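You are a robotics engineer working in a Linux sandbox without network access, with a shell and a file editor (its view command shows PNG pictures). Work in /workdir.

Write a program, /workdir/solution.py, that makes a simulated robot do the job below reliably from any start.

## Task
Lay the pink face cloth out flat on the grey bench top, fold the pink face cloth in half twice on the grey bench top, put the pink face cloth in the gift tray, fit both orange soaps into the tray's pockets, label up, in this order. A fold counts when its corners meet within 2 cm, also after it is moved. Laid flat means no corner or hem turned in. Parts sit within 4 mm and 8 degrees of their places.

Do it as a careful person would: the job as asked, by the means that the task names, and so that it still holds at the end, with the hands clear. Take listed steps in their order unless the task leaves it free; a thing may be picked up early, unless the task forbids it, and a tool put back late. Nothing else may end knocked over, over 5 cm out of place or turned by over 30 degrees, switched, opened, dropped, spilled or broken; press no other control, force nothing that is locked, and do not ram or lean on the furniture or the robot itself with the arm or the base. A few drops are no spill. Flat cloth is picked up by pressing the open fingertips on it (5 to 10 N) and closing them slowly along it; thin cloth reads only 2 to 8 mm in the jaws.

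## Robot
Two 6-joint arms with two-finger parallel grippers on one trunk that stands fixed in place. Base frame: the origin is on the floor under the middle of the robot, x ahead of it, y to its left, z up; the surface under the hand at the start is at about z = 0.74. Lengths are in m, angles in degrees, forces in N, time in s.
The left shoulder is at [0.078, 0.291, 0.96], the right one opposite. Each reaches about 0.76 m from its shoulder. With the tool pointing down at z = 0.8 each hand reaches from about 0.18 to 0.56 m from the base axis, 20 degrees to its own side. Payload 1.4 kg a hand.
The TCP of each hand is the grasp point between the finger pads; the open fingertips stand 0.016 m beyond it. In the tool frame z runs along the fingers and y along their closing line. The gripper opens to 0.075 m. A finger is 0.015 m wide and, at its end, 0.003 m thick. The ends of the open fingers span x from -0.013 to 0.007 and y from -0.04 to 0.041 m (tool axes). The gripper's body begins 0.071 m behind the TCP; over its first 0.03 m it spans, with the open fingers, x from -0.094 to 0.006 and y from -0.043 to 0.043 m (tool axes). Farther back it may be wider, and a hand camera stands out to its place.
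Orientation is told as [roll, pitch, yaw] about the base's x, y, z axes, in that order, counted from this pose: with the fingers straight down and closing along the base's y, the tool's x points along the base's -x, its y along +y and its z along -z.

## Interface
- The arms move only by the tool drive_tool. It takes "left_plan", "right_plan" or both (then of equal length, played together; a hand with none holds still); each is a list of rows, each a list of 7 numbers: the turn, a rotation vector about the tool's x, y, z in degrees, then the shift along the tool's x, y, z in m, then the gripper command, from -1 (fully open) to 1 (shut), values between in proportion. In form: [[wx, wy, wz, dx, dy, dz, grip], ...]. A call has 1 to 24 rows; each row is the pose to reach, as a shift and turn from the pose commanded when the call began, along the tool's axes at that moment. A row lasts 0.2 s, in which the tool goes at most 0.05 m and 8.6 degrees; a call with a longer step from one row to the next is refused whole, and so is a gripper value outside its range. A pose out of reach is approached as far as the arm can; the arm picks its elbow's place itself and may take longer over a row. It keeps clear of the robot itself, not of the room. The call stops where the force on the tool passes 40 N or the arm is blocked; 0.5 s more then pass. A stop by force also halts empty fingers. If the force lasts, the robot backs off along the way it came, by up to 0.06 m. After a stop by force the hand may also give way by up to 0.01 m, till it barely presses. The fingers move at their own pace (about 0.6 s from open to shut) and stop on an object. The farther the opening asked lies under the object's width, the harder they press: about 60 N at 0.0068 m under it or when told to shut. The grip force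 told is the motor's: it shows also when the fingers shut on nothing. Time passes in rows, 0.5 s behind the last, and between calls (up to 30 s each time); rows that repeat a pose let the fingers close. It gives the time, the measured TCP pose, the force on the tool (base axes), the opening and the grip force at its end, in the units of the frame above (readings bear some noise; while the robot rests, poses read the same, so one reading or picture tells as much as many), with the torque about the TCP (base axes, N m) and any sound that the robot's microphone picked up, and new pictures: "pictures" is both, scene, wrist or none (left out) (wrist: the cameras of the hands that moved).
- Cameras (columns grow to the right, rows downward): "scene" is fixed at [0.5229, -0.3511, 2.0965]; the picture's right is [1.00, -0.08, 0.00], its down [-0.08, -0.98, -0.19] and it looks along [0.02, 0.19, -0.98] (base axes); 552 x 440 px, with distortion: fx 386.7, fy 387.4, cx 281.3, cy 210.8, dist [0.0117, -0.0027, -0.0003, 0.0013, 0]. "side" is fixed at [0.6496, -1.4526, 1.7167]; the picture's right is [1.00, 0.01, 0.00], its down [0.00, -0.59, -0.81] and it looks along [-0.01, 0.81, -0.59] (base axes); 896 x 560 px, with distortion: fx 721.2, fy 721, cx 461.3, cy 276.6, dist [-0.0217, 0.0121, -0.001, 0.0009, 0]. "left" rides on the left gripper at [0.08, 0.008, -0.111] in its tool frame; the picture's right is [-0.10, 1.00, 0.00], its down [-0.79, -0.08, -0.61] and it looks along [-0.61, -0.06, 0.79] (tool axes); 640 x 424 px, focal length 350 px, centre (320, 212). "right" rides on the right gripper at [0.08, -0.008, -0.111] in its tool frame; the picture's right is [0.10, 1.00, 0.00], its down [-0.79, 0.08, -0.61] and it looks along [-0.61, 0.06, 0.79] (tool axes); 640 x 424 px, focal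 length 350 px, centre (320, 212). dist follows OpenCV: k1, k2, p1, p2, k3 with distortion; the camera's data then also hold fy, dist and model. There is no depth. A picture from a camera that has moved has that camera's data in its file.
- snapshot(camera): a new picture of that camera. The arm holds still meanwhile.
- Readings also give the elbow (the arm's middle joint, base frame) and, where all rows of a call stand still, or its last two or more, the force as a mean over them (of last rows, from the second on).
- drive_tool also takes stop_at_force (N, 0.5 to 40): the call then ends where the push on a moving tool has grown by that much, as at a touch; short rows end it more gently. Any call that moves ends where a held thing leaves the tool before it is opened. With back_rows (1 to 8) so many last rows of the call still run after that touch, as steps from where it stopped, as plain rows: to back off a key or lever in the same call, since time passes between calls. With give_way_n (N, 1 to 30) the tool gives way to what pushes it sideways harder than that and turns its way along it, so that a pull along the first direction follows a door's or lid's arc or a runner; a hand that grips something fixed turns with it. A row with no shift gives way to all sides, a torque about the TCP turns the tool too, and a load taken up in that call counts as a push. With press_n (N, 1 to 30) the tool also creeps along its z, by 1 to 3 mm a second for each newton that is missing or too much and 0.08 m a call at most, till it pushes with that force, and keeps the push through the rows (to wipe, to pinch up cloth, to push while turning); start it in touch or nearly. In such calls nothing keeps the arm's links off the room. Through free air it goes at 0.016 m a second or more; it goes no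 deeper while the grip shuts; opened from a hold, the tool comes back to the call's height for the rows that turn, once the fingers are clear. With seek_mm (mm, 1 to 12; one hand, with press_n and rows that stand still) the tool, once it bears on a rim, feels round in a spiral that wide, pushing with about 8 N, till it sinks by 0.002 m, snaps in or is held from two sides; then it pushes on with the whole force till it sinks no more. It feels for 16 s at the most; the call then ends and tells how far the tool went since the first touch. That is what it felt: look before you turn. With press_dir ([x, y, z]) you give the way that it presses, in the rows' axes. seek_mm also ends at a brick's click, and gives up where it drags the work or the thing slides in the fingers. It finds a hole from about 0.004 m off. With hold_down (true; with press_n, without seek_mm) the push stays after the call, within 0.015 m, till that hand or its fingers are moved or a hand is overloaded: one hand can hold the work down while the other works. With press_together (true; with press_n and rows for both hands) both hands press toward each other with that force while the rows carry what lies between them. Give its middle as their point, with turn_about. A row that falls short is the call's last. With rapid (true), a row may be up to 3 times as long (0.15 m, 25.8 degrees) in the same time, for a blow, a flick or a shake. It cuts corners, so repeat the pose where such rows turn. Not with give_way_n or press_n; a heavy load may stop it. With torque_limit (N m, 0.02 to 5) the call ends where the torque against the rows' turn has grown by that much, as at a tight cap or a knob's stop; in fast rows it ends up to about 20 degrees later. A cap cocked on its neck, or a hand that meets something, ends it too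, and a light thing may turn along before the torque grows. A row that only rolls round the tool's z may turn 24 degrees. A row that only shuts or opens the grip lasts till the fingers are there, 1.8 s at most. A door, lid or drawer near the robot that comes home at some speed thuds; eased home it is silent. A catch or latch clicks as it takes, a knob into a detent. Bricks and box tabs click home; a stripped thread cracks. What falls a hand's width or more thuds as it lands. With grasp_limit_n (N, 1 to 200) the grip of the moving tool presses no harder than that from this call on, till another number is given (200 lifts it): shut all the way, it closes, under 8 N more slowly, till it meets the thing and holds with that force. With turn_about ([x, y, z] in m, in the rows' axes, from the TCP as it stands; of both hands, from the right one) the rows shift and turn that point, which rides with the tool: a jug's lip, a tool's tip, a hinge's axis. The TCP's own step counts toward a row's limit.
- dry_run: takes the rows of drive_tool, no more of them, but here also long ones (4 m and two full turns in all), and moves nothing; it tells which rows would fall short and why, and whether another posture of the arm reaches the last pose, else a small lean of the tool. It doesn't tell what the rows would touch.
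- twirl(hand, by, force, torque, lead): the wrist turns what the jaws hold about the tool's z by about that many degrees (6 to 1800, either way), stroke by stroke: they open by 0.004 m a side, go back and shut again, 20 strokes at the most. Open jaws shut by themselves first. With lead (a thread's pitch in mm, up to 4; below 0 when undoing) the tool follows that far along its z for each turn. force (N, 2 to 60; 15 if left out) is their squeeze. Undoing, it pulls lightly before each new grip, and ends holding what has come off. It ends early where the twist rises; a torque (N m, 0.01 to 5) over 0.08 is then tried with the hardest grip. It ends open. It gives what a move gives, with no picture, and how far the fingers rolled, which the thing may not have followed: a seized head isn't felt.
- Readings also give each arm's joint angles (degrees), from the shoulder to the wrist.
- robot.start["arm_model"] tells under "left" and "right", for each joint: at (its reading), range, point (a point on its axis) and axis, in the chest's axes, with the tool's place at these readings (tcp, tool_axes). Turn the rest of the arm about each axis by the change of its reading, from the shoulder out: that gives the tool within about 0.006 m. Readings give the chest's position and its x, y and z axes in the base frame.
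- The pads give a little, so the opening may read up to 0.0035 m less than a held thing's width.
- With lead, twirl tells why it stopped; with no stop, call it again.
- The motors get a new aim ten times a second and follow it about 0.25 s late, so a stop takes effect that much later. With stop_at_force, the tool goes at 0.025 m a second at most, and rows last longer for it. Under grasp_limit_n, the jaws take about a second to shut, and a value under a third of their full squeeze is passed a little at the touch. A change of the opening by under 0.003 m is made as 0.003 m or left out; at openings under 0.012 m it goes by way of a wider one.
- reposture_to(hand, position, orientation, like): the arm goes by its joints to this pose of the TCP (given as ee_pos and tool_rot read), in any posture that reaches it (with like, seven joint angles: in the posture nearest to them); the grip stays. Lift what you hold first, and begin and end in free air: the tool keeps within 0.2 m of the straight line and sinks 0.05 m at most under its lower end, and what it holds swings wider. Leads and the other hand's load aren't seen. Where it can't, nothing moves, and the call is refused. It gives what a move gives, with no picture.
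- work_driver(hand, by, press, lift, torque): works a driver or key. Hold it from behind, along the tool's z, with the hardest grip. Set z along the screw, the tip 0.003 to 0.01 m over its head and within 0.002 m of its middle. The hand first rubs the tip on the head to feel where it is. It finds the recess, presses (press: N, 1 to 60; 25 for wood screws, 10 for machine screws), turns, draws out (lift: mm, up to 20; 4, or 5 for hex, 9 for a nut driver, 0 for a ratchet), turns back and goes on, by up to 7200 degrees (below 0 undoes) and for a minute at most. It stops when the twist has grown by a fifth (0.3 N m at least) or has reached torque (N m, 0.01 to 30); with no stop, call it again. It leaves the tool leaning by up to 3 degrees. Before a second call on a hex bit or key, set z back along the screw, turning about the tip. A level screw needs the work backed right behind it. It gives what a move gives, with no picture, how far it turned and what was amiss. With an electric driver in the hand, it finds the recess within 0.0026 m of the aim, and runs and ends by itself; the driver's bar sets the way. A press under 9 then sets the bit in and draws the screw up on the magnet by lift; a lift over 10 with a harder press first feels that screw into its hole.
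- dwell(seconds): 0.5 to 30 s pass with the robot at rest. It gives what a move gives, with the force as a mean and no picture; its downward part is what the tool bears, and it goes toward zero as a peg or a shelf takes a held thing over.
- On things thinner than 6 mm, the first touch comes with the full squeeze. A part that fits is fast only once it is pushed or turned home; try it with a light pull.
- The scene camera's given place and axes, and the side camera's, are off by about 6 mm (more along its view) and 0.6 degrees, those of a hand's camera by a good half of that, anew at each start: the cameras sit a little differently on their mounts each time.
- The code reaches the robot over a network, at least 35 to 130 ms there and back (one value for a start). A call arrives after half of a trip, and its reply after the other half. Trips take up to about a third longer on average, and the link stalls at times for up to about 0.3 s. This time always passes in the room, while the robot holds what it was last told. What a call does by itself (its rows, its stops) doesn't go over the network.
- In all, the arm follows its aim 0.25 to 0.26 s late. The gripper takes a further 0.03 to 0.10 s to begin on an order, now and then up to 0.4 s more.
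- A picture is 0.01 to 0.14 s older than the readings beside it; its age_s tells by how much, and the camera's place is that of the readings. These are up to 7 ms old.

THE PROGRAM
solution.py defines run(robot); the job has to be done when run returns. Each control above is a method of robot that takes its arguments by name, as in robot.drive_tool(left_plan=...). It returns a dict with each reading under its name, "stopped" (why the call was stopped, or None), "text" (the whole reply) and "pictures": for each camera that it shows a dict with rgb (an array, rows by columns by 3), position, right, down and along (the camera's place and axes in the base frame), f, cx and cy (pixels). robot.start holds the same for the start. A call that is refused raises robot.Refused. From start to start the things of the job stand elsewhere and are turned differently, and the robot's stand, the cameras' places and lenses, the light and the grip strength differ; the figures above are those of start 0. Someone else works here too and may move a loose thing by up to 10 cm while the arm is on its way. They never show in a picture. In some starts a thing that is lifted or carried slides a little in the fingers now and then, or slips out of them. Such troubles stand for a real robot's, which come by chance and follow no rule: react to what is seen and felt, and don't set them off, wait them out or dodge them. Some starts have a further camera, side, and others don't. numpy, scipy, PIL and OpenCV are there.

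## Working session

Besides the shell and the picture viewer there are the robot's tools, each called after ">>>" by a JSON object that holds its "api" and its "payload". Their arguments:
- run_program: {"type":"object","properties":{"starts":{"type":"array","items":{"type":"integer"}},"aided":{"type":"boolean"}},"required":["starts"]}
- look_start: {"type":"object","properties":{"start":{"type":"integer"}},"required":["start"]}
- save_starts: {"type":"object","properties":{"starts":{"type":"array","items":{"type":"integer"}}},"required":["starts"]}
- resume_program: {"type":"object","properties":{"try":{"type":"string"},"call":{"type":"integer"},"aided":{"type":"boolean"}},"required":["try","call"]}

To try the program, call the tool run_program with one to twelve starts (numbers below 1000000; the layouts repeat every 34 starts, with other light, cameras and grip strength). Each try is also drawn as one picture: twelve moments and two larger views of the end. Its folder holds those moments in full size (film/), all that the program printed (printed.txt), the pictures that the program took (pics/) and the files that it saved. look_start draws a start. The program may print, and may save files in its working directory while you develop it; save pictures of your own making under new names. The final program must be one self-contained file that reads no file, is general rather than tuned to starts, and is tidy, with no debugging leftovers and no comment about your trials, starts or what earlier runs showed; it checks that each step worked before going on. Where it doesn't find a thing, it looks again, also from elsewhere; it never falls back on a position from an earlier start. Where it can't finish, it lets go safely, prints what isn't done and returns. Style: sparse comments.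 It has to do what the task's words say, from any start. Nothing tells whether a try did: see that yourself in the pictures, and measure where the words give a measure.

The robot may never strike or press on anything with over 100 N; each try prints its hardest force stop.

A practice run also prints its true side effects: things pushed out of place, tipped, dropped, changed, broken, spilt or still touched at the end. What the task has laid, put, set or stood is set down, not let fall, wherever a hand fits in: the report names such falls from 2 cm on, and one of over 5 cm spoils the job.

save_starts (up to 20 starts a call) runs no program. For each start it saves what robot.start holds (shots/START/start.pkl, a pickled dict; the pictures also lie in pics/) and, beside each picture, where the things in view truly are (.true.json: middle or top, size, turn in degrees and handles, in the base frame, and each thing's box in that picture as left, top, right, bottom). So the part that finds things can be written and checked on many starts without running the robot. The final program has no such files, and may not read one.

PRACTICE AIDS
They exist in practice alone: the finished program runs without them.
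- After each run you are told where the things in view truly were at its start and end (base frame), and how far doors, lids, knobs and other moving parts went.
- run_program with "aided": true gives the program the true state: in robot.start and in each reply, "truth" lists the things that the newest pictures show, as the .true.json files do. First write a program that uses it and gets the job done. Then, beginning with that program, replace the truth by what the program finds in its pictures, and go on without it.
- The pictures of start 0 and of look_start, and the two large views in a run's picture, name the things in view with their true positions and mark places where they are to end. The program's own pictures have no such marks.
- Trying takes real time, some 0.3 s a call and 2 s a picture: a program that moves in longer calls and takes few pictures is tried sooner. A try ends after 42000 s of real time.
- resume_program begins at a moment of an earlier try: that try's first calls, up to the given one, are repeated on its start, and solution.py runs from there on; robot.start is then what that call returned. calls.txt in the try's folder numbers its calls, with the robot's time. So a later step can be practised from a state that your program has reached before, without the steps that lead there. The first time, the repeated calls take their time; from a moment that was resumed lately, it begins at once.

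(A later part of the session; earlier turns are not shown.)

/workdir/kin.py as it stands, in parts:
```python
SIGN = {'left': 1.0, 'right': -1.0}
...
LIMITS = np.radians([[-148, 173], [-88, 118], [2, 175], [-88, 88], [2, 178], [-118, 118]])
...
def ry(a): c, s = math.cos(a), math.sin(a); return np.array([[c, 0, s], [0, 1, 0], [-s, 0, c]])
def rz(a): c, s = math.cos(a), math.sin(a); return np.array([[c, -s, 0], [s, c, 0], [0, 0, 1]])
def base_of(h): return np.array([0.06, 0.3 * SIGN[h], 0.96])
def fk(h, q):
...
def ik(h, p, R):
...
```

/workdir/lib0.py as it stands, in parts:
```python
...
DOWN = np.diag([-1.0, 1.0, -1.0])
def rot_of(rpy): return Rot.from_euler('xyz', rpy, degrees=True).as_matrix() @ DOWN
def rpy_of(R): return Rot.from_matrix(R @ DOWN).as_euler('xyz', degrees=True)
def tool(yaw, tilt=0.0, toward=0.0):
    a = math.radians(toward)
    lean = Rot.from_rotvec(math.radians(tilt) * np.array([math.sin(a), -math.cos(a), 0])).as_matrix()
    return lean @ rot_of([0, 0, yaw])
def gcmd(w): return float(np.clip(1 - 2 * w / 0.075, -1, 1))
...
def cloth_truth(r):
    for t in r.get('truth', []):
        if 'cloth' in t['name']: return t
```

View /workdir/v/m0.png

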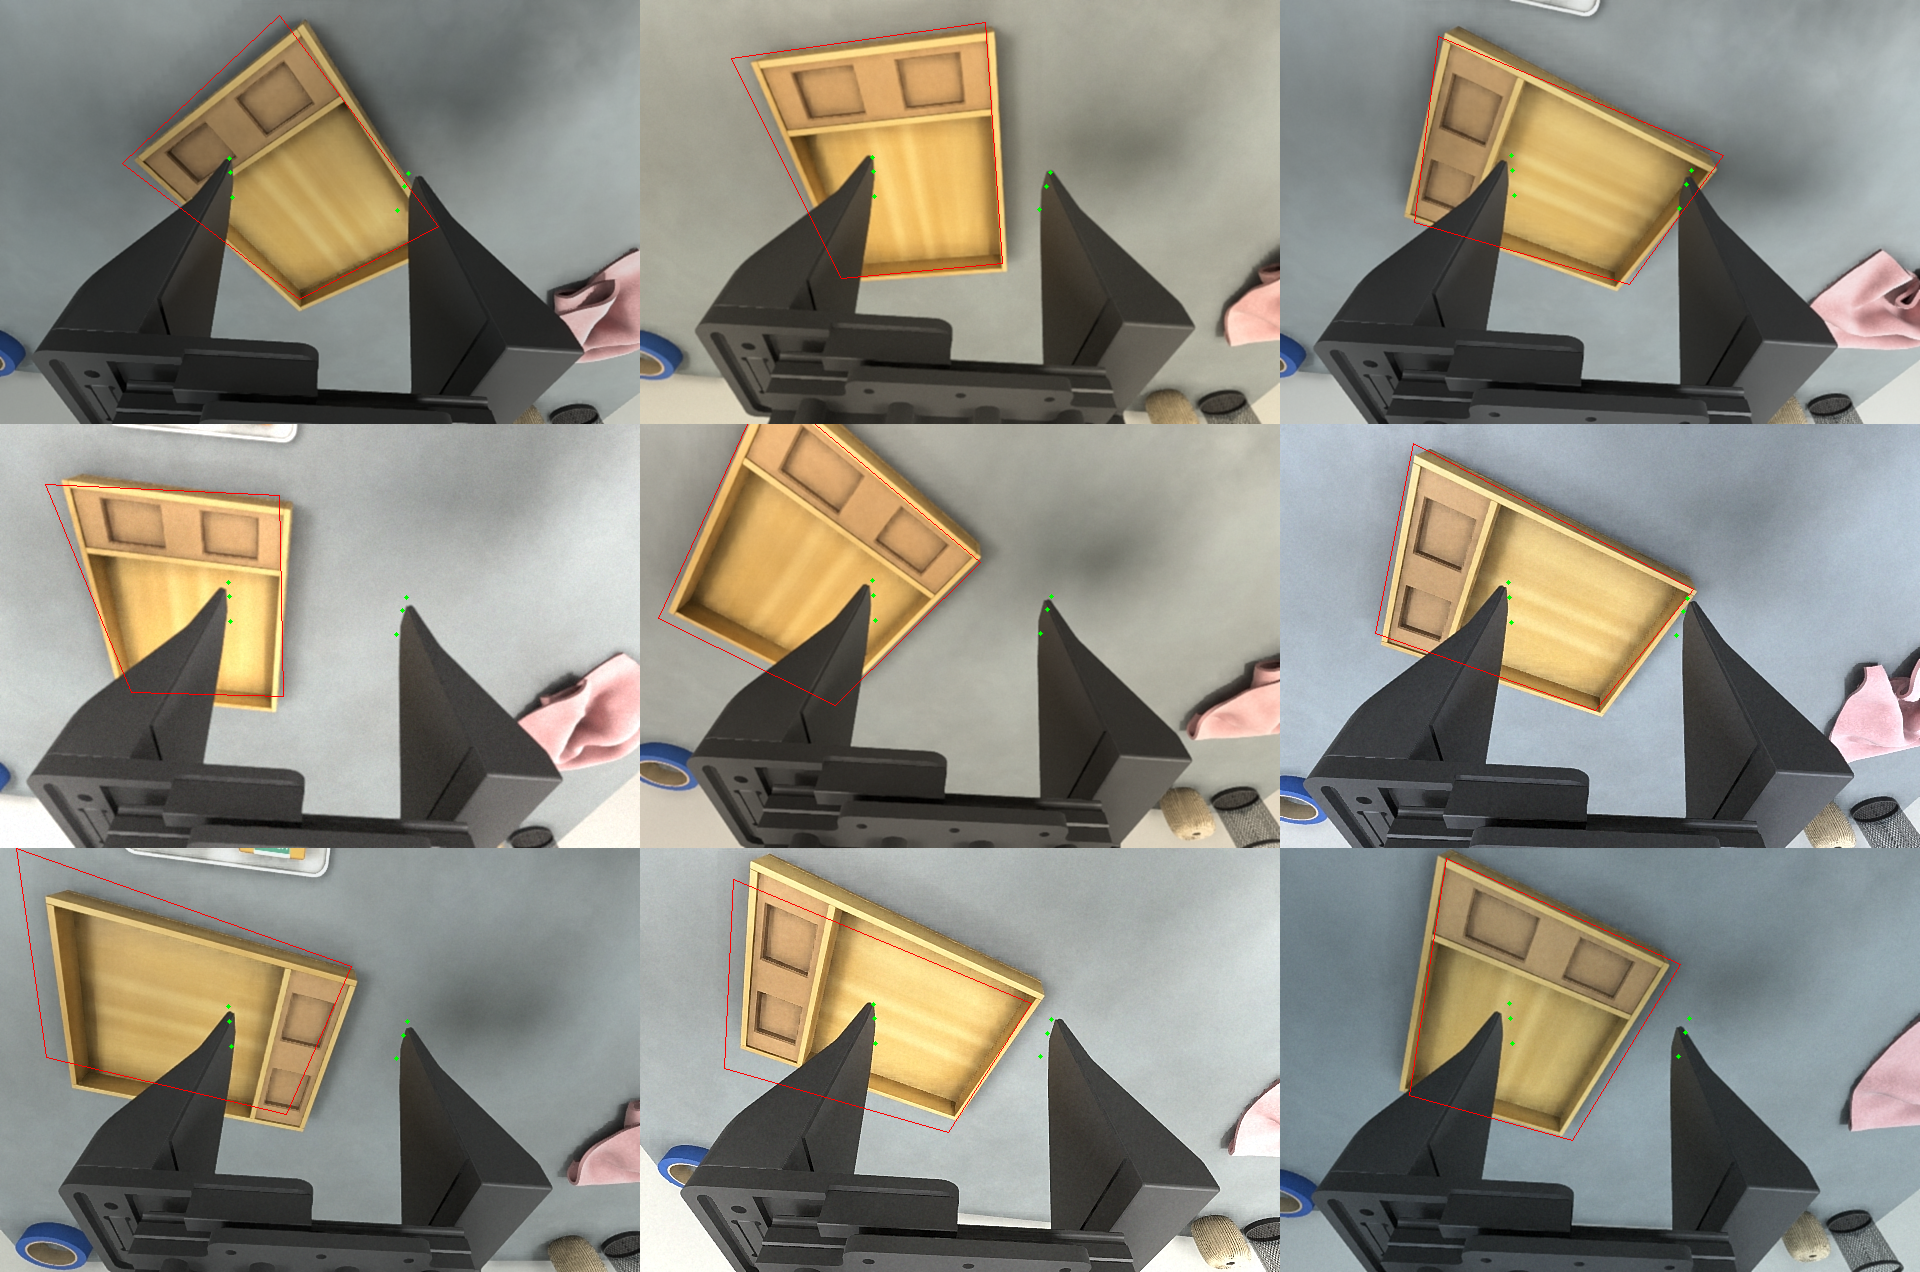

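```bash
cd /workdir; cat > lib1.py <<'E'
TABLE=0.74; TIP=0.016; UP=np.array([0,0,1.0])
STIFF=np.array([80,80,80,10,10,10.0]); DRAG=np.radians([0.3,1.2,0.9,0.65,0.4,0.55])
LOG=open('log.txt','w')
def log(*a): print(*a,file=LOG,flush=True)
def unit(v): v=np.array(v,float); return v/max(np.linalg.norm(v),1e-9)
def ang(v): return math.degrees(math.atan2(v[1],v[0]))
def dirv(a): return np.array([math.cos(math.radians(a)),math.sin(math.radians(a))])
def wrap(a,m=360): return (a+m/2)%m-m/2
def P(xy,h): return np.array([xy[0],xy[1],TABLE+TIP+h])
def ok(h,p,R,m=4):
    q=ik(h,p,R)
    if q is None: return False
    m=math.radians(m)
    return bool(np.all(q>LIMITS[:,0]+m) and np.all(q<LIMITS[:,1]-m) and q[2]>math.radians(32))
def pitched(yaw,t): return rz(math.radians(yaw))@ry(-math.radians(t))@DOWN
def lean(h,p,R0,most=70):
    r=ang((p-base_of(h))[:2]); a=math.radians(r); ax=np.array([math.sin(a),-math.cos(a),0])
    for t in range(0,most+1,2):
        R=Rot.from_rotvec(ax*math.radians(t)).as_matrix()@R0
        if ok(h,p,R): return R
    raise RuntimeError(f'reach {h} {p} {rpy_of(R0)}')
def grasp_pose(h,xy,close,prefer=0,free=90):
    best=None; r=ang(np.array(xy)-base_of(h)[:2])
    for dy in range(-free,free+1,5):
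        for flip in (0,180):
            yaw=r+wrap(close-90+dy+flip-r)
            for t in sorted(range(-32,33,4),key=abs):
                R=pitched(yaw,t)
                if all(ok(h,P(xy,z),R) for z in (-0.03,0,0.05)):
                    c=abs(dy)+0.7*abs(t)+0.15*abs(wrap(yaw-r-prefer))
                    if best is None or c<best[0]: best=(c,yaw,t)
                    break
    if best is None: raise RuntimeError(f'no grasp {h} {xy}')
    return best[1:]
class Bot2:
    def __init__(s,robot):
        s.r=robot; s.last=robot.start; s.cmd={}; s.want={}; s.grip={}; s.play={}; s.bias={}; s.t0=time.time()
        for h in SIGN:
            s.cmd[h]=s.pose(h); s.want[h]=s.pose(h); s.play[h]=np.zeros(6); s.bias[h]=np.zeros(6)
            s.grip[h]=1.0 if robot.start[h+'_finger_force']>3 else gcmd(robot.start[h+'_width'])
    def pose(s,h): return np.array(s.last[h+'_ee_pos'],float),rot_of(s.last[h+'_tool_rot'])
    def show(s,h,tag=''):
        p,R=s.pose(h); L=s.last
        log(f"{tag:8s} t={L['time_s']:.1f}/{time.time()-s.t0:.0f} {h[0]} p={p} e={((p-s.want[h][0])*1000).round(1)} rot={L[h+'_tool_rot']} F={L.get(h+'_mean force',L[h+'_wrist_force'])} w={L[h+'_width']} ff={L[h+'_finger_force']}",L['stopped'] or '')
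    def move(s,step=0.03,hold=0,pictures=None,push=0,**kw):
        paths={h:kw.pop(h) for h in SIGN if h in kw}
        seq={h:[] for h in paths}; cur={h:(*s.want[h],s.grip[h]) for h in paths}
        for i in range(len(next(iter(paths.values())))):
            tg={}; m=1
            for h in paths:
                p,R,g=paths[h][i]; p0,R0,g0=cur[h]
                p=p0 if p is None else np.array(p,float); R=R0 if R is None else R; g=g0 if g is None else g
                rv=Rot.from_matrix(R0.T@R).as_rotvec(); tg[h]=(p,R,g,rv)
                m=max(m,math.ceil(np.linalg.norm(p-p0)/step-1e-6),math.ceil(math.degrees(np.linalg.norm(rv))/7.5))
            for h in paths:
                p,R,g,rv=tg[h]; p0,R0,g0=cur[h]
                for k in range(1,m+1):
                    f=k/m; seq[h].append((p0+f*(p-p0),R0@Rot.from_rotvec(f*rv).as_matrix(),g0+f*(g-g0)))
                cur[h]=(p,R,g)
        aims={}
        for h in paths:
            q0=ik(h,*s.want[h]); aims[h]=[]
            for p,R,g in seq[h]:
                q=ik(h,p,R)
                if q is None or q0 is None: aims[h].append((p,R,g)); q0=q; continue
                s.play[h]=np.clip(s.play[h]+(q-q0)/math.radians(0.25),-1,1); q0=q
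                dq=DRAG*s.play[h]+s.bias[h]
                if push: dq=dq+fk(h,q)[2][:3].T@(-push*UP)/STIFF
                aims[h].append((*fk(h,q+dq)[:2],g))
            s.want[h]=cur[h][:2]
        rows={h:[] for h in paths}; prev={h:s.cmd[h] for h in paths}
        for i in range(len(next(iter(aims.values())))):
            m=max(max(math.ceil(np.linalg.norm(aims[h][i][0]-prev[h][0])/0.049),math.ceil(math.degrees(Rot.from_matrix(prev[h][1].T@aims[h][i][1]).magnitude())/8.5),1) for h in paths)
            for h in paths:
                p,R,g=aims[h][i]; p0,R0=prev[h]; rv=Rot.from_matrix(R0.T@R).as_rotvec()
                rows[h]+=[(p0+k/m*(p-p0),R0@Rot.from_rotvec(k/m*rv).as_matrix(),g) for k in range(1,m+1)]; prev[h]=(p,R)
        for h in paths: rows[h]+=[rows[h][-1]]*hold
        N=len(next(iter(rows.values())))
        for a in range(0,N,24):
            args={}
            for h in paths:
                p0,R0=s.cmd[h]
                args[h+'_plan']=[[*map(float,np.degrees(Rot.from_matrix(R0.T@R).as_rotvec())),*map(float,R0.T@(p-p0)),float(g)] for p,R,g in rows[h][a:a+24]]
            if pictures and a+24>=N: args['pictures']=pictures
            s.last=s.r.drive_tool(**args,**kw)
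            for h in paths:
                p,R,g=rows[h][a:a+24][-1]; s.cmd[h]=(p,R); s.grip[h]=g
            extra=[l for l in s.last['text'].split('\n') if not l.startswith(('left_','right_','time_s','chest','left joints','right joints'))]
            if extra: log('   |',extra)
            if s.last['stopped']:
                for h in paths: s.cmd[h]=s.want[h]=s.pose(h)
                break
        return s.last
    def look(s,tag='',cam='scene'):
        r=s.r.snapshot(camera=cam); c=cloth_truth(r)
        if c is None: log('no cloth truth'); return s.oc
        s.oc=np.array(c['own_corners']); s.ct=c
        log(f"LOOK {tag} #{r.get('taken')} open={c['lies_open']} top={c['top_z']} oc={s.oc.round(3).tolist()} sides={[round(float(np.linalg.norm(s.oc[i,:2]-s.oc[(i+1)%4,:2])),3) for i in range(4)]}")
        return s.oc
    def pinch(s,jobs,w=0.04,force=6,hover=0.04,pic=None,n=5):
        Rs={h:pitched(*j[1]) for h,j in jobs.items()}
        s.move(step=0.045,**{h:[(P(s.want[h][0],max(0.09,s.want[h][0][2]-TABLE-TIP-0.1)) ,None,gcmd(w)),(P(j[0],0.09),lean(h,P(j[0],0.09),Rs[h]),None),(P(j[0],hover),Rs[h],None)] for h,j in jobs.items()},pictures=pic)
        s.move(step=0.015,**{h:[(P(j[0],0.002),None,None)] for h,j in jobs.items()})
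        for h in jobs: s.show(h,'touch')
        s.move(push=force,**{h:[(None,None,None)]+[(None,None,gcmd(x)) for x in np.linspace(w,0,n+1)[1:]] for h in jobs},pictures=pic)
        for h in jobs: s.show(h,'pinch')
    def release(s,hands,w=0.04,pic=None,up=0.09):
        s.move(**{h:[(None,None,gcmd(w))] for h in hands})
        s.move(**{h:[(s.want[h][0]+up*UP,lean(h,s.want[h][0]+up*UP,s.want[h][1]),None)] for h in hands},pictures=pic)
    def park(s,hands=('left',),pic=None):
        s.move(step=0.048,**{h:[([0.22,0.5*SIGN[h],0.92],tool(40*SIGN[h]),None)] for h in hands},pictures=pic)
def which(robot):
    k=np.array(robot.start['pictures']['scene']['position'])
    return min(KEYS,key=lambda i:np.linalg.norm(KEYS[i]-k))
E
python3 - <<'E' > keys.py
import pickle
print('KEYS=',{i:pickle.load(open(f'/workdir/shots/{i}/start.pkl','rb'))['pictures']['scene']['position'].tolist() for i in range(34)})
E
cat > e3.py <<'E'
def corner_grasp(b,h,k,inset=0.02,along=False):
    oc=b.oc; c=np.array(b.ct['centre'][:2]); d=unit(c-oc[k,:2]); xy=oc[k,:2]+inset*d
    return xy,grasp_pose(h,xy,ang(d)+(0 if along else 90))
def carry(b,h,pts,yaw,step=0.025,pic=None):
    b.move(step=step,**{h:[(P(xy,z),lean(h,P(xy,z),tool(yaw)),None) for xy,z in pts]},pictures=pic); b.show(h,'carry')
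def drag(b,k,to,z,yaw=None):
    xy,(y0,t)=corner_grasp(b,'left',k); b.pinch({'left':(xy,(y0,t))}); to=np.array(to); d=unit(to-xy)
    carry(b,'left',[(xy+d*z*0.3,z),(to-d*z,z),(to,0.006)],y0 if yaw is None else yaw,pic='wrist'); b.release(['left']); b.park(); b.look(f'drag{k}')
def run(robot):
    b=Bot2(robot); n=which(robot); b.oc=np.array(cloth_truth(robot.start)['own_corners']); b.ct=cloth_truth(robot.start); log('start',n,b.oc.tolist())
    if n in (0,4,7):
        z={0:0.03,4:0.03,7:0.12}[n]
        drag(b,2,(0.30,0.03),z); drag(b,1,(0.30,0.30),z)
    elif n in (1,20):
        z={1:0.03,20:0.12}[n]
        drag(b,1,(0.28,0.30),z); drag(b,2,(0.28,0.03),z)
    elif n in (8,11,17,21):
        xy,(y0,t)=corner_grasp(b,'left',1); b.pinch({'left':(xy,(y0,t))})
        top,end,yaw={8:((0.55,0.15),(0.25,0.15),y0),11:((0.33,0.0),(0.33,0.38),y0),17:((0.36,0.3),(0.36,-0.06),y0),21:((0.55,0.15),(0.25,0.15),y0-60)}[n]
        top,end=np.array(top),np.array(end)
        carry(b,'left',[(xy,0.1),(top,0.33)],yaw,pic='both'); b.look('hang','side')
        carry(b,'left',[(top+0.35*(end-top),0.2),(top+0.8*(end-top),0.06),(end,0.006)],yaw); b.release(['left']); b.park(); b.look('laid')
    else:
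        drag(b,2,(0.34,0.02),0.06)
        jl=corner_grasp(b,'left',1); jr=corner_grasp(b,'right',2); log(jl,jr)
        b.pinch({'left':jl}); carry(b,'left',[(jl[0],0.03),(jr[0]+[0.02,0.2],0.03)],0); b.look('held')
        jr=corner_grasp(b,'right',2); b.pinch({'right':jr})
        y=0.12; W=0.105
        def both(x,z): return {h:(P((x,y+SIGN[h]*W),z),lean(h,P((x,y+SIGN[h]*W),z),tool(-10 if h=='left' else 30)),None) for h in SIGN}
        path=[both(0.36,0.08),both(0.47,0.27)]
        b.move(step=0.025,pictures='both',**{h:[p[h] for p in path] for h in SIGN}); b.show('left'); b.show('right'); b.look('hang','side')
        path=[both(0.43,0.19),both(0.32,0.05),both(0.27,0.006)]
        b.move(step=0.025,pictures='both',**{h:[p[h] for p in path] for h in SIGN})
        b.release(list(SIGN)); b.park(list(SIGN)); b.look('laid')
E
cat > mk.sh <<'E'
#!/bin/sh
cat lib0.py kin.py lib1.py keys.py "$@" > solution.py
E
chmod +x mk.sh; ./mk.sh e3.py
cat > fake.py <<'E'
import pickle,json,sys,numpy as np
src=open('solution.py').read(); G={}; exec(src,G)
class Fake:
    class Refused(Exception): pass
    def __init__(s,n):
        s.start=pickle.load(open(f'shots/{n}/start.pkl','rb')); s.start['truth']=json.load(open(f'shots/{n}/pics/000_scene.true.json'))['things']; s.st=dict(s.start); s.n=0
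    def drive_tool(s,**k):
        s.st=dict(s.st); s.st['text']=''
        for h in('left','right'):
            if h+'_plan' in k:
                rows=np.array(k[h+'_plan']); assert len(rows)<=24
                assert np.linalg.norm(np.diff(np.vstack([np.zeros(3),rows[:,3:6]]),axis=0),axis=1).max()<=0.05
                R=G['rot_of'](s.st[h+'_tool_rot']); r=rows[-1]
                s.st[h+'_ee_pos']=list(np.array(s.st[h+'_ee_pos'])+R@r[3:6]); s.st[h+'_tool_rot']=list(G['rpy_of'](R@G['Rot'].from_rotvec(r[:3],degrees=True).as_matrix()))
        s.st['time_s']+=0.2*len(rows)+0.6
        return s.st
    def snapshot(s,camera): return dict(truth=s.start['truth'],pictures=s.start['pictures'])
for n in map(int,sys.argv[1:]):
    f=Fake(n)
    try: G['run'](f); print(n,'ok',f.st['time_s'])
    except RuntimeError as e: print(n,e)
E
python3 fake.py 0 4 7 1 20 8 11 17 21 22 26 33
```

```text
0 ok 32.4
4 ok 28.400000000000002
7 ok 29.200000000000006
1 ok 27.0
20 ok 29.8
8 ok 18.400000000000002
11 ok 19.400000000000002
17 ok 20.200000000000003
21 ok 21.0
22 no grasp right [0.5058 0.2708]
26 no grasp right [0.4999 0.224 ]
33 no grasp right [0.4949 0.2054]
```

>>> {"api": "run_program", "payload": {"starts": [0,4,7,1,20,8,11,17,21,22,26,33], "aided": true}}

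```text
start 0: the program ran to its end; ended at 35 s after 16 calls; force stops 0; side effects: none; picture: runs/005_start0/film.png
truly, at the start (base frame, m): pink face cloth middle [0.621, 0.231, 0.757], its own corners [[0.614, 0.257, 0.742], [0.493, 0.218, 0.745], [0.547, 0.137, 0.75], [0.703, 0.164, 0.743]], 41% lying open; grey bench top top [0.595, -0.13, 0.74], turned -90.0 degrees; gift tray top [0.548, -0.199, 0.745], turned 151.0 degrees; wooden gift tray middle [0.521, -0.184, 0.756], turned 151.0 degrees; lemongrass guest soap middle [0.28, -0.236, 0.754], turned -98.0 degrees; lemongrass guest soap middle [0.269, -0.313, 0.754], turned -98.0 degrees; white soap tray middle [0.275, -0.274, 0.744], turned -98.0 degrees
truly, at the end (base frame, m): pink face cloth middle [0.399, 0.172, 0.744], its own corners [[0.545, 0.288, 0.743], [0.285, 0.32, 0.747], [0.248, 0.063, 0.746], [0.455, 0.052, 0.743]], 95% lying open; grey bench top top [0.595, -0.13, 0.74], turned -90.0 degrees; gift tray top [0.548, -0.199, 0.745], turned 151.0 degrees; wooden gift tray middle [0.521, -0.184, 0.756], turned 151.0 degrees; lemongrass guest soap middle [0.28, -0.236, 0.754], turned -98.0 degrees; lemongrass guest soap middle [0.269, -0.313, 0.754], turned -98.0 degrees; white soap tray middle [0.275, -0.274, 0.744], turned -98.0 degrees

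start 4: the program ran to its end; ended at 33 s after 16 calls; force stops 0; side effects: none; picture: runs/005_start4/film.png
truly, at the start (base frame, m): pink face cloth middle [0.625, 0.208, 0.755], its own corners [[0.624, 0.242, 0.742], [0.502, 0.247, 0.746], [0.527, 0.112, 0.743], [0.686, 0.118, 0.743]], 48% lying open; grey bench top top [0.545, -0.18, 0.74], turned -90.0 degrees; gift tray top [0.438, -0.208, 0.745], turned -79.0 degrees; wooden gift tray middle [0.444, -0.238, 0.756], turned -79.0 degrees; lemongrass guest soap middle [0.237, -0.267, 0.754], turned -87.0 degrees; lemongrass guest soap middle [0.241, -0.345, 0.754], turned -87.0 degrees; white soap tray middle [0.239, -0.306, 0.744], turned -87.0 degrees
truly, at the end (base frame, m): pink face cloth middle [0.4, 0.172, 0.744], its own corners [[0.548, 0.284, 0.743], [0.291, 0.324, 0.746], [0.245, 0.065, 0.746], [0.464, 0.041, 0.743]], 96% lying open; grey bench top top [0.545, -0.18, 0.74], turned -90.0 degrees; gift tray top [0.438, -0.208, 0.745], turned -79.0 degrees; wooden gift tray middle [0.444, -0.238, 0.756], turned -79.0 degrees; lemongrass guest soap middle [0.237, -0.267, 0.754], turned -87.0 degrees; lemongrass guest soap middle [0.241, -0.345, 0.754], turned -87.0 degrees; white soap tray middle [0.239, -0.306, 0.744], turned -87.0 degrees

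start 7: the program ran to its end; ended at 39 s after 16 calls; force stops 0; side effects: none; picture: runs/005_start7/film.png
truly, at the start (base frame, m): pink face cloth middle [0.592, 0.236, 0.757], its own corners [[0.582, 0.262, 0.743], [0.467, 0.206, 0.746], [0.527, 0.141, 0.753], [0.682, 0.186, 0.743]], 40% lying open; grey bench top top [0.545, -0.13, 0.74], turned -90.0 degrees; gift tray top [0.512, -0.282, 0.745], turned -116.0 degrees; wooden gift tray middle [0.499, -0.31, 0.756], turned -116.0 degrees; lemongrass guest soap middle [0.248, -0.222, 0.754], turned -95.0 degrees; lemongrass guest soap middle [0.241, -0.3, 0.754], turned -95.0 degrees; white soap tray middle [0.244, -0.261, 0.744], turned -95.0 degrees
truly, at the end (base frame, m): pink face cloth middle [0.398, 0.186, 0.745], its own corners [[0.544, 0.293, 0.743], [0.282, 0.314, 0.746], [0.238, 0.101, 0.744], [0.496, 0.029, 0.743]], 92% lying open; grey bench top top [0.545, -0.13, 0.74], turned -90.0 degrees; gift tray top [0.512, -0.282, 0.745], turned -116.0 degrees; wooden gift tray middle [0.499, -0.31, 0.756], turned -116.0 degrees; lemongrass guest soap middle [0.248, -0.222, 0.754], turned -95.0 degrees; lemongrass guest soap middle [0.241, -0.3, 0.754], turned -95.0 degrees; white soap tray middle [0.244, -0.261, 0.744], turned -95.0 degrees

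start 1: the program ran to its end; ended at 31 s after 16 calls; force stops 0; side effects: none; picture: runs/005_start1/film.png
truly, at the start (base frame, m): pink face cloth middle [0.524, 0.221, 0.757], its own corners [[0.512, 0.242, 0.743], [0.402, 0.179, 0.75], [0.48, 0.116, 0.748], [0.617, 0.178, 0.743]], 40% lying open; grey bench top top [0.545, -0.18, 0.74], turned -90.0 degrees; gift tray top [0.403, -0.285, 0.745], turned -84.0 degrees; wooden gift tray middle [0.406, -0.315, 0.756], turned -84.0 degrees; lemongrass guest soap middle [0.24, -0.281, 0.754], turned -90.0 degrees; lemongrass guest soap middle [0.24, -0.359, 0.754], turned -90.0 degrees; white soap tray middle [0.24, -0.32, 0.744], turned -90.0 degrees
truly, at the end (base frame, m): pink face cloth middle [0.363, 0.179, 0.746], its own corners [[0.4, 0.279, 0.743], [0.201, 0.264, 0.744], [0.282, 0.015, 0.747], [0.461, 0.077, 0.743]], 83% lying open; grey bench top top [0.545, -0.18, 0.74], turned -90.0 degrees; gift tray top [0.403, -0.285, 0.745], turned -84.0 degrees; wooden gift tray middle [0.406, -0.315, 0.756], turned -84.0 degrees; lemongrass guest soap middle [0.24, -0.281, 0.754], turned -90.0 degrees; lemongrass guest soap middle [0.24, -0.359, 0.754], turned -90.0 degrees; white soap tray middle [0.24, -0.32, 0.744], turned -90.0 degrees

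start 20: the program ran to its end; ended at 39 s after 16 calls; force stops 0; side effects: none; picture: runs/005_start20/film.png
truly, at the start (base frame, m): pink face cloth middle [0.581, 0.247, 0.755], its own corners [[0.58, 0.279, 0.742], [0.459, 0.284, 0.748], [0.482, 0.154, 0.743], [0.641, 0.157, 0.743]], 47% lying open; grey bench top top [0.595, -0.18, 0.74], turned -90.0 degrees; gift tray top [0.473, -0.265, 0.745], turned -90.0 degrees; wooden gift tray middle [0.473, -0.296, 0.756], turned -90.0 degrees; lemongrass guest soap middle [0.282, -0.262, 0.754], turned -102.0 degrees; lemongrass guest soap middle [0.266, -0.338, 0.754], turned -102.0 degrees; white soap tray middle [0.274, -0.3, 0.744], turned -102.0 degrees
truly, at the end (base frame, m): pink face cloth middle [0.37, 0.177, 0.749], its own corners [[0.404, 0.264, 0.743], [0.236, 0.221, 0.744], [0.267, 0.024, 0.751], [0.45, 0.087, 0.743]], 63% lying open; grey bench top top [0.595, -0.18, 0.74], turned -90.0 degrees; gift tray top [0.473, -0.265, 0.745], turned -90.0 degrees; wooden gift tray middle [0.473, -0.296, 0.756], turned -90.0 degrees; lemongrass guest soap middle [0.282, -0.262, 0.754], turned -102.0 degrees; lemongrass guest soap middle [0.266, -0.338, 0.754], turned -102.0 degrees; white soap tray middle [0.274, -0.3, 0.744], turned -102.0 degrees

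start 8: the program ran to its end; ended at 29 s after 10 calls; force stops 0; side effects: none; picture: runs/005_start8/film.png
truly, at the start (base frame, m): pink face cloth middle [0.598, 0.228, 0.756], its own corners [[0.598, 0.267, 0.743], [0.469, 0.212, 0.75], [0.531, 0.127, 0.745], [0.693, 0.175, 0.744]], 43% lying open; grey bench top top [0.545, -0.18, 0.74], turned -90.0 degrees; gift tray top [0.481, -0.342, 0.745], turned 159.0 degrees; wooden gift tray middle [0.452, -0.33, 0.756], turned 159.0 degrees; lemongrass guest soap middle [0.235, -0.284, 0.754], turned -98.0 degrees; lemongrass guest soap middle [0.224, -0.362, 0.754], turned -98.0 degrees; white soap tray middle [0.23, -0.323, 0.744], turned -98.0 degrees
truly, at the end (base frame, m): pink face cloth middle [0.408, 0.165, 0.748], its own corners [[0.431, 0.142, 0.743], [0.222, 0.157, 0.746], [0.389, 0.133, 0.743], [0.591, 0.197, 0.744]], 68% lying open; grey bench top top [0.545, -0.18, 0.74], turned -90.0 degrees; gift tray top [0.481, -0.342, 0.745], turned 159.0 degrees; wooden gift tray middle [0.452, -0.33, 0.756], turned 159.0 degrees; lemongrass guest soap middle [0.235, -0.284, 0.754], turned -98.0 degrees; lemongrass guest soap middle [0.224, -0.362, 0.754], turned -98.0 degrees; white soap tray middle [0.23, -0.323, 0.744], turned -98.0 degrees

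start 11: the program ran to its end; ended at 25 s after 10 calls; force stops 0; side effects: none; picture: runs/005_start11/film.png
truly, at the start (base frame, m): pink face cloth middle [0.587, 0.236, 0.757], its own corners [[0.582, 0.262, 0.743], [0.458, 0.246, 0.749], [0.508, 0.158, 0.747], [0.655, 0.157, 0.743]], 40% lying open; grey bench top top [0.595, -0.18, 0.74], turned -90.0 degrees; gift tray top [0.488, -0.293, 0.745], turned -78.0 degrees; wooden gift tray middle [0.495, -0.323, 0.756], turned -78.0 degrees; lemongrass guest soap middle [0.3, -0.281, 0.754], turned -99.0 degrees; lemongrass guest soap middle [0.289, -0.358, 0.754], turned -99.0 degrees; white soap tray middle [0.295, -0.319, 0.744], turned -99.0 degrees
truly, at the end (base frame, m): pink face cloth middle [0.342, 0.225, 0.753], its own corners [[0.307, 0.18, 0.743], [0.339, 0.394, 0.753], [0.272, 0.155, 0.743], [0.453, 0.12, 0.743]], 42% lying open; grey bench top top [0.595, -0.18, 0.74], turned -90.0 degrees; gift tray top [0.488, -0.293, 0.745], turned -78.0 degrees; wooden gift tray middle [0.495, -0.323, 0.756], turned -78.0 degrees; lemongrass guest soap middle [0.3, -0.281, 0.754], turned -99.0 degrees; lemongrass guest soap middle [0.289, -0.358, 0.754], turned -99.0 degrees; white soap tray middle [0.295, -0.319, 0.744], turned -99.0 degrees

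start 17: the program ran to its end; ended at 22 s after 10 calls; force stops 0; side effects: none; picture: runs/005_start17/film.png
truly, at the start (base frame, m): pink face cloth middle [0.605, 0.187, 0.758], its own corners [[0.597, 0.212, 0.743], [0.477, 0.178, 0.745], [0.516, 0.142, 0.761], [0.68, 0.114, 0.743]], 38% lying open; grey bench top top [0.595, -0.23, 0.74], turned -90.0 degrees; gift tray top [0.544, -0.348, 0.745], turned -177.0 degrees; wooden gift tray middle [0.513, -0.35, 0.756], turned -177.0 degrees; lemongrass guest soap middle [0.294, -0.308, 0.754], turned -85.0 degrees; lemongrass guest soap middle [0.301, -0.386, 0.754], turned -85.0 degrees; white soap tray middle [0.297, -0.347, 0.744], turned -85.0 degrees
truly, at the end (base frame, m): pink face cloth middle [0.389, 0.098, 0.75], its own corners [[0.309, 0.154, 0.743], [0.362, -0.074, 0.743], [0.318, 0.09, 0.743], [0.468, 0.202, 0.743]], 55% lying open; grey bench top top [0.595, -0.23, 0.74], turned -90.0 degrees; gift tray top [0.544, -0.348, 0.745], turned -177.0 degrees; wooden gift tray middle [0.513, -0.35, 0.756], turned -177.0 degrees; lemongrass guest soap middle [0.294, -0.308, 0.754], turned -85.0 degrees; lemongrass guest soap middle [0.301, -0.386, 0.754], turned -85.0 degrees; white soap tray middle [0.297, -0.347, 0.744], turned -85.0 degrees

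start 21: the program ran to its end; ended at 27 s after 10 calls; force stops 0; side effects: none; picture: runs/005_start21/film.png
truly, at the start (base frame, m): pink face cloth middle [0.557, 0.273, 0.755], its own corners [[0.559, 0.304, 0.742], [0.438, 0.312, 0.748], [0.453, 0.185, 0.743], [0.614, 0.181, 0.743]], 47% lying open; grey bench top top [0.545, -0.13, 0.74], turned -90.0 degrees; gift tray top [0.505, -0.283, 0.745], turned -108.0 degrees; wooden gift tray middle [0.495, -0.313, 0.756], turned -108.0 degrees; lemongrass guest soap middle [0.234, -0.212, 0.754], turned -89.0 degrees; lemongrass guest soap middle [0.236, -0.29, 0.754], turned -89.0 degrees; white soap tray middle [0.235, -0.251, 0.744], turned -89.0 degrees
truly, at the end (base frame, m): pink face cloth middle [0.408, 0.129, 0.75], its own corners [[0.409, 0.154, 0.742], [0.236, 0.164, 0.743], [0.384, 0.2, 0.743], [0.49, 0.12, 0.743]], 51% lying open; grey bench top top [0.545, -0.13, 0.74], turned -90.0 degrees; gift tray top [0.505, -0.283, 0.745], turned -108.0 degrees; wooden gift tray middle [0.495, -0.313, 0.756], turned -108.0 degrees; lemongrass guest soap middle [0.234, -0.212, 0.754], turned -89.0 degrees; lemongrass guest soap middle [0.236, -0.29, 0.754], turned -89.0 degrees; white soap tray middle [0.235, -0.251, 0.744], turned -89.0 degrees

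start 22: the program ran to its end; ended at 55 s after 23 calls; force stops 0; side effects: none; picture: runs/005_start22/film.png
truly, at the start (base frame, m): pink face cloth middle [0.577, 0.281, 0.757], its own corners [[0.554, 0.291, 0.743], [0.449, 0.281, 0.745], [0.486, 0.268, 0.76], [0.64, 0.197, 0.743]], 36% lying open; grey bench top top [0.545, -0.13, 0.74], turned -90.0 degrees; gift tray top [0.484, -0.338, 0.745], turned 144.0 degrees; wooden gift tray middle [0.459, -0.32, 0.756], turned 144.0 degrees; lemongrass guest soap middle [0.24, -0.231, 0.754], turned -90.0 degrees; lemongrass guest soap middle [0.24, -0.309, 0.754], turned -90.0 degrees; white soap tray middle [0.24, -0.27, 0.744], turned -90.0 degrees
truly, at the end (base frame, m): pink face cloth middle [0.378, 0.119, 0.744], its own corners [[0.447, 0.238, 0.743], [0.25, 0.248, 0.748], [0.245, -0.01, 0.747], [0.507, -0.015, 0.743]], 94% lying open; grey bench top top [0.545, -0.13, 0.74], turned -90.0 degrees; gift tray top [0.484, -0.338, 0.745], turned 144.0 degrees; wooden gift tray middle [0.459, -0.32, 0.756], turned 144.0 degrees; lemongrass guest soap middle [0.24, -0.231, 0.754], turned -90.0 degrees; lemongrass guest soap middle [0.24, -0.309, 0.754], turned -90.0 degrees; white soap tray middle [0.24, -0.27, 0.744], turned -90.0 degrees

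start 26: the program ran to its end; ended at 55 s after 23 calls; force stops 0; side effects: none; picture: runs/005_start26/film.png
truly, at the start (base frame, m): pink face cloth middle [0.571, 0.231, 0.758], its own corners [[0.551, 0.254, 0.743], [0.446, 0.227, 0.745], [0.48, 0.222, 0.762], [0.642, 0.149, 0.743]], 35% lying open; grey bench top top [0.545, -0.18, 0.74], turned -90.0 degrees; gift tray top [0.415, -0.39, 0.745], turned 76.0 degrees; wooden gift tray middle [0.422, -0.36, 0.756], turned 76.0 degrees; lemongrass guest soap middle [0.237, -0.279, 0.754], turned -95.0 degrees; lemongrass guest soap middle [0.231, -0.356, 0.754], turned -95.0 degrees; white soap tray middle [0.234, -0.317, 0.744], turned -95.0 degrees
truly, at the end (base frame, m): pink face cloth middle [0.391, 0.126, 0.745], its own corners [[0.47, 0.26, 0.743], [0.261, 0.252, 0.746], [0.259, -0.002, 0.743], [0.467, -0.005, 0.743]], 88% lying open; grey bench top top [0.545, -0.18, 0.74], turned -90.0 degrees; gift tray top [0.415, -0.39, 0.745], turned 76.0 degrees; wooden gift tray middle [0.422, -0.36, 0.756], turned 76.0 degrees; lemongrass guest soap middle [0.237, -0.279, 0.754], turned -95.0 degrees; lemongrass guest soap middle [0.231, -0.356, 0.754], turned -95.0 degrees; white soap tray middle [0.234, -0.317, 0.744], turned -95.0 degrees

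start 33: the program ran to its end; ended at 51 s after 23 calls; force stops 0; side effects: none; picture: runs/005_start33/film.png
truly, at the start (base frame, m): pink face cloth middle [0.558, 0.271, 0.756], its own corners [[0.548, 0.295, 0.743], [0.43, 0.263, 0.745], [0.481, 0.191, 0.752], [0.643, 0.202, 0.743]], 40% lying open; grey bench top top [0.545, -0.13, 0.74], turned -90.0 degrees; gift tray top [0.461, -0.246, 0.745], turned -119.0 degrees; wooden gift tray middle [0.445, -0.273, 0.756], turned -119.0 degrees; lemongrass guest soap middle [0.232, -0.236, 0.754], turned -103.0 degrees; lemongrass guest soap middle [0.214, -0.312, 0.754], turned -103.0 degrees; white soap tray middle [0.223, -0.274, 0.744], turned -103.0 degrees
truly, at the end (base frame, m): pink face cloth middle [0.385, 0.118, 0.745], its own corners [[0.455, 0.25, 0.743], [0.254, 0.245, 0.744], [0.257, -0.006, 0.747], [0.46, -0.013, 0.743]], 87% lying open; grey bench top top [0.545, -0.13, 0.74], turned -90.0 degrees; gift tray top [0.461, -0.246, 0.745], turned -119.0 degrees; wooden gift tray middle [0.445, -0.273, 0.756], turned -119.0 degrees; lemongrass guest soap middle [0.232, -0.236, 0.754], turned -103.0 degrees; lemongrass guest soap middle [0.214, -0.312, 0.754], turned -103.0 degrees; white soap tray middle [0.223, -0.274, 0.744], turned -103.0 degrees
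```

```bash
cd /workdir; for d in runs/005_*; do echo $d; grep -h "LOOK\|pinch\|  |" $d/log.txt | cut -c1-230; done
```

```text
runs/005_start0
pinch    t=9.2/40 l p=[0.5471 0.1587 0.7555] e=[-12.3   6.   -2.5] rot=[-2.7, -0.4, -128.1] F=[-5.76, 1.24, 10.0] w=0.0034 ff=60.2 
LOOK drag2 # open=0.89 top=0.76 oc=[[0.597, 0.241, 0.743], [0.332, 0.277, 0.746], [0.284, 0.024, 0.748], [0.455, 0.035, 0.743]] sides=[0.267, 0.258, 0.171, 0.25]
pinch    t=28.4/157 l p=[0.3425 0.2661 0.7578] e=[-1.4  5.2 -0.2] rot=[1.3, 1.3, -53.9] F=[-1.45, 1.07, 12.07] w=0.0036 ff=48.2 
LOOK drag1 # open=0.95 top=0.764 oc=[[0.545, 0.288, 0.743], [0.285, 0.32, 0.747], [0.248, 0.063, 0.746], [0.455, 0.052, 0.743]] sides=[0.262, 0.26, 0.207, 0.253]
runs/005_start1
pinch    t=6.6/41 l p=[0.4176 0.188  0.7574] e=[-3.3  2.5 -0.6] rot=[0.2, 0.7, 19.0] F=[-0.87, -0.09, 9.31] w=0.0036 ff=54.5 
LOOK drag1 # open=0.64 top=0.781 oc=[[0.404, 0.29, 0.743], [0.252, 0.308, 0.744], [0.391, 0.096, 0.743], [0.541, 0.201, 0.744]] sides=[0.153, 0.254, 0.183, 0.163]
pinch    t=21.7/147 l p=[0.3951 0.1139 0.7576] e=[ 1.1 -1.9 -0.4] rot=[0.7, -0.2, -99.3] F=[0.38, -0.18, 9.29] w=0.004 ff=53.7 
LOOK drag2 # open=0.83 top=0.768 oc=[[0.4, 0.279, 0.743], [0.201, 0.264, 0.744], [0.282, 0.015, 0.747], [0.461, 0.077, 0.743]] sides=[0.2, 0.262, 0.189, 0.211]
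runs/005_start11
pinch    t=11.0/100 l p=[0.4769 0.25   0.7576] e=[-1.   5.5 -0.4] rot=[0.3, 0.3, -4.2] F=[3.49, 0.33, 10.0] w=0.0078 ff=21.2 
LOOK hang # open=0.19 top=1.066 oc=[[0.292, -0.045, 0.83], [0.318, -0.008, 1.056], [0.267, -0.03, 0.859], [0.435, 0.017, 0.743]] sides=[0.045, 0.056, 0.174, 0.156]
LOOK laid # open=0.42 top=0.775 oc=[[0.307, 0.18, 0.743], [0.339, 0.394, 0.753], [0.272, 0.155, 0.743], [0.453, 0.12, 0.743]] sides=[0.216, 0.248, 0.184, 0.158]
runs/005_start17
pinch    t=6.3/33 l p=[0.4936 0.1818 0.7575] e=[-3.4  2.4 -0.5] rot=[0.2, 1.0, 4.2] F=[6.11, -1.6, 10.18] w=0.0038 ff=42.7 
LOOK hang # open=0.18 top=1.081 oc=[[0.366, 0.293, 0.832], [0.347, 0.298, 1.064], [0.319, 0.33, 0.873], [0.45, 0.298, 0.743]] sides=[0.02, 0.043, 0.135, 0.084]
LOOK laid # open=0.55 top=0.768 oc=[[0.309, 0.154, 0.743], [0.362, -0.074, 0.743], [0.318, 0.09, 0.743], [0.468, 0.202, 0.743]] sides=[0.234, 0.17, 0.187, 0.166]
runs/005_start20
pinch    t=11.0/83 l p=[0.4752 0.2846 0.7569] e=[-2.9  6.4 -1.1] rot=[0.3, 0.6, -16.5] F=[1.16, 0.7, 8.91] w=0.0036 ff=54.6 
LOOK drag1 # open=0.78 top=0.766 oc=[[0.447, 0.325, 0.743], [0.254, 0.303, 0.744], [0.416, 0.099, 0.743], [0.564, 0.215, 0.744]] sides=[0.194, 0.26, 0.188, 0.161]
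pinch    t=27.7/195 l p=[0.4173 0.1182 0.7579] e=[-0.9 -0.7 -0.1] rot=[-0.1, 0.0, -96.3] F=[0.43, 0.59, 9.86] w=0.0042 ff=46.3 
LOOK drag2 # open=0.63 top=0.777 oc=[[0.404, 0.264, 0.743], [0.236, 0.221, 0.744], [0.267, 0.024, 0.751], [0.45, 0.087, 0.743]] sides=[0.173, 0.199, 0.194, 0.183]
runs/005_start21
pinch    t=11.4/93 l p=[0.455  0.3109 0.7559] e=[-2.   5.1 -2.1] rot=[0.5, 0.2, -17.9] F=[-2.0, 0.35, 8.99] w=0.0058 ff=7.5 
LOOK hang # open=0.23 top=1.078 oc=[[0.54, 0.16, 0.826], [0.557, 0.161, 1.06], [0.534, 0.192, 0.864], [0.569, 0.077, 0.743]] sides=[0.017, 0.039, 0.12, 0.088]
LOOK laid # open=0.51 top=0.77 oc=[[0.409, 0.154, 0.742], [0.236, 0.164, 0.743], [0.384, 0.2, 0.743], [0.49, 0.12, 0.743]] sides=[0.173, 0.152, 0.133, 0.088]
runs/005_start22
pinch    t=10.9/103 l p=[0.505  0.2706 0.7606] e=[-0.8 -0.2  2.6] rot=[-0.8, 0.1, 8.1] F=[0.37, -0.28, 10.45] w=0.0067 ff=8.5 
LOOK drag2 # open=0.85 top=0.765 oc=[[0.522, 0.293, 0.743], [0.313, 0.262, 0.746], [0.325, 0.012, 0.744], [0.506, 0.037, 0.743]] sides=[0.211, 0.25, 0.183, 0.256]
pinch    t=27.8/219 l p=[0.3227 0.2509 0.7563] e=[-5.7  1.6 -1.7] rot=[-0.5, 1.1, -39.6] F=[0.45, 0.36, 10.58] w=0.0034 ff=58.1 
LOOK held # open=0.79 top=0.773 oc=[[0.512, 0.294, 0.743], [0.344, 0.234, 0.77], [0.323, 0.012, 0.745], [0.507, 0.037, 0.744]] sides=[0.178, 0.223, 0.186, 0.257]
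pinch    t=42.1/373 r p=[0.3362 0.021  0.7584] e=[-0.2 -5.9  0.4] rot=[-1.8, 0.7, 48.7] F=[-0.27, -0.73, 10.57] w=0.0065 ff=6.5 
LOOK hang # open=0.17 top=1.042 oc=[[0.475, 0.219, 0.769], [0.458, 0.228, 1.005], [0.46, 0.012, 1.01], [0.541, -0.024, 0.812]] sides=[0.019, 0.216, 0.089, 0.252]
LOOK laid # open=0.94 top=0.762 oc=[[0.447, 0.238, 0.743], [0.25, 0.248, 0.748], [0.245, -0.01, 0.747], [0.507, -0.015, 0.743]] sides=[0.197, 0.258, 0.262, 0.26]
runs/005_start26
pinch    t=11.6/130 l p=[0.5002 0.2248 0.7612] e=[0.3 0.8 3.2] rot=[-0.7, 0.2, 5.8] F=[-1.52, 0.0, 10.82] w=0.0078 ff=8.5 
LOOK drag2 # open=0.84 top=0.771 oc=[[0.532, 0.222, 0.743], [0.33, 0.254, 0.746], [0.319, 0.004, 0.746], [0.492, 0.029, 0.745]] sides=[0.205, 0.25, 0.175, 0.197]
pinch    t=32.9/295 l p=[0.3408 0.2426 0.7565] e=[-3.4  2.7 -1.5] rot=[0.5, 1.1, -45.5] F=[0.03, -0.04, 9.47] w=0.0041 ff=46.8 
LOOK held # open=0.8 top=0.779 oc=[[0.533, 0.222, 0.743], [0.35, 0.223, 0.759], [0.31, 0.022, 0.743], [0.49, 0.031, 0.743]] sides=[0.183, 0.205, 0.18, 0.196]
pinch    t=42.0/389 r p=[0.3189 0.0373 0.7596] e=[-6.7  2.8  1.6] rot=[1.1, 0.6, 39.3] F=[-0.27, 0.93, 10.07] w=0.0037 ff=37.1 
LOOK hang # open=0.18 top=1.025 oc=[[0.496, 0.265, 0.783], [0.474, 0.224, 0.998], [0.47, 0.012, 0.991], [0.475, 0.007, 0.781]] sides=[0.047, 0.212, 0.007, 0.259]
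LOOK laid # open=0.88 top=0.76 oc=[[0.47, 0.26, 0.743], [0.261, 0.252, 0.746], [0.259, -0.002, 0.743], [0.467, -0.005, 0.743]] sides=[0.209, 0.254, 0.208, 0.265]
runs/005_start33
pinch    t=11.6/103 l p=[0.4998 0.204  0.759 ] e=[ 4.9 -1.4  1. ] rot=[-1.5, -0.1, 46.7] F=[0.06, -0.16, 9.79] w=0.0075 ff=8.0 
LOOK drag2 # open=0.84 top=0.773 oc=[[0.539, 0.229, 0.743], [0.305, 0.257, 0.746], [0.318, 0.002, 0.751], [0.491, 0.042, 0.743]] sides=[0.236, 0.255, 0.178, 0.193]
pinch    t=28.4/223 l p=[0.316  0.2473 0.7573] e=[-4.2  3.2 -0.7] rot=[0.8, 1.2, -41.0] F=[0.55, -0.02, 12.4] w=0.0029 ff=38.9 
LOOK held # open=0.78 top=0.777 oc=[[0.539, 0.231, 0.743], [0.339, 0.217, 0.767], [0.309, 0.016, 0.743], [0.49, 0.042, 0.743]] sides=[0.2, 0.203, 0.183, 0.195]
pinch    t=38.0/311 r p=[0.3168 0.0322 0.7597] e=[-6.3  2.   1.7] rot=[0.7, 0.6, 45.8] F=[-1.04, -1.06, 10.25] w=0.0042 ff=45.5 
LOOK hang # open=0.15 top=1.039 oc=[[0.465, 0.213, 0.761], [0.463, 0.223, 1.008], [0.465, 0.011, 1.011], [0.549, -0.02, 0.811]] sides=[0.01, 0.212, 0.09, 0.248]
LOOK laid # open=0.87 top=0.761 oc=[[0.455, 0.25, 0.743], [0.254, 0.245, 0.744], [0.257, -0.006, 0.747], [0.46, -0.013, 0.743]] sides=[0.201, 0.251, 0.203, 0.263]
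runs/005_start4
pinch    t=7.2/35 l p=[0.545  0.1232 0.758 ] e=[ 3.7 -2.8  0. ] rot=[-1.5, -7.6, 45.2] F=[0.26, -0.36, 9.22] w=0.0037 ff=52.1 
LOOK drag2 # open=0.91 top=0.759 oc=[[0.616, 0.212, 0.743], [0.356, 0.271, 0.746], [0.286, 0.022, 0.749], [0.459, 0.025, 0.744]] sides=[0.267, 0.259, 0.173, 0.244]
pinch    t=24.8/152 l p=[0.3649 0.2552 0.7586] e=[-1.5  1.3  0.6] rot=[-0.2, 0.6, -58.8] F=[1.05, 0.27, 11.92] w=0.0027 ff=42.1 
LOOK drag1 # open=0.96 top=0.775 oc=[[0.548, 0.284, 0.743], [0.291, 0.324, 0.746], [0.245, 0.065, 0.746], [0.464, 0.041, 0.743]] sides=[0.26, 0.263, 0.22, 0.257]
runs/005_start7
pinch    t=7.0/44 l p=[0.5429 0.1549 0.7598] e=[ 4.6 -2.6  1.8] rot=[-1.4, 0.2, 55.8] F=[3.8, -1.14, 9.85] w=0.0043 ff=49.6 
LOOK drag2 # open=0.84 top=0.768 oc=[[0.601, 0.237, 0.743], [0.341, 0.281, 0.746], [0.285, 0.027, 0.747], [0.457, 0.034, 0.743]] sides=[0.264, 0.26, 0.172, 0.249]
pinch    t=29.4/234 l p=[0.3499 0.2651 0.7566] e=[-2.4  0.6 -1.4] rot=[0.0, 0.5, -56.0] F=[1.3, 0.34, 10.63] w=0.0065 ff=5.6 
LOOK drag1 # open=0.92 top=0.767 oc=[[0.544, 0.293, 0.743], [0.282, 0.314, 0.746], [0.238, 0.101, 0.744], [0.496, 0.029, 0.743]] sides=[0.263, 0.217, 0.268, 0.268]
runs/005_start8
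pinch    t=11.4/98 l p=[0.4854 0.2176 0.7573] e=[-3.4  3.1 -0.7] rot=[0.0, 0.9, 7.1] F=[2.55, -0.19, 10.04] w=0.0055 ff=7.8 
LOOK hang # open=0.18 top=1.084 oc=[[0.565, 0.114, 0.84], [0.545, 0.144, 1.064], [0.515, 0.163, 0.862], [0.658, 0.164, 0.743]] sides=[0.036, 0.036, 0.143, 0.106]
LOOK laid # open=0.68 top=0.768 oc=[[0.431, 0.142, 0.743], [0.222, 0.157, 0.746], [0.389, 0.133, 0.743], [0.591, 0.197, 0.744]] sides=[0.21, 0.169, 0.212, 0.169]
```

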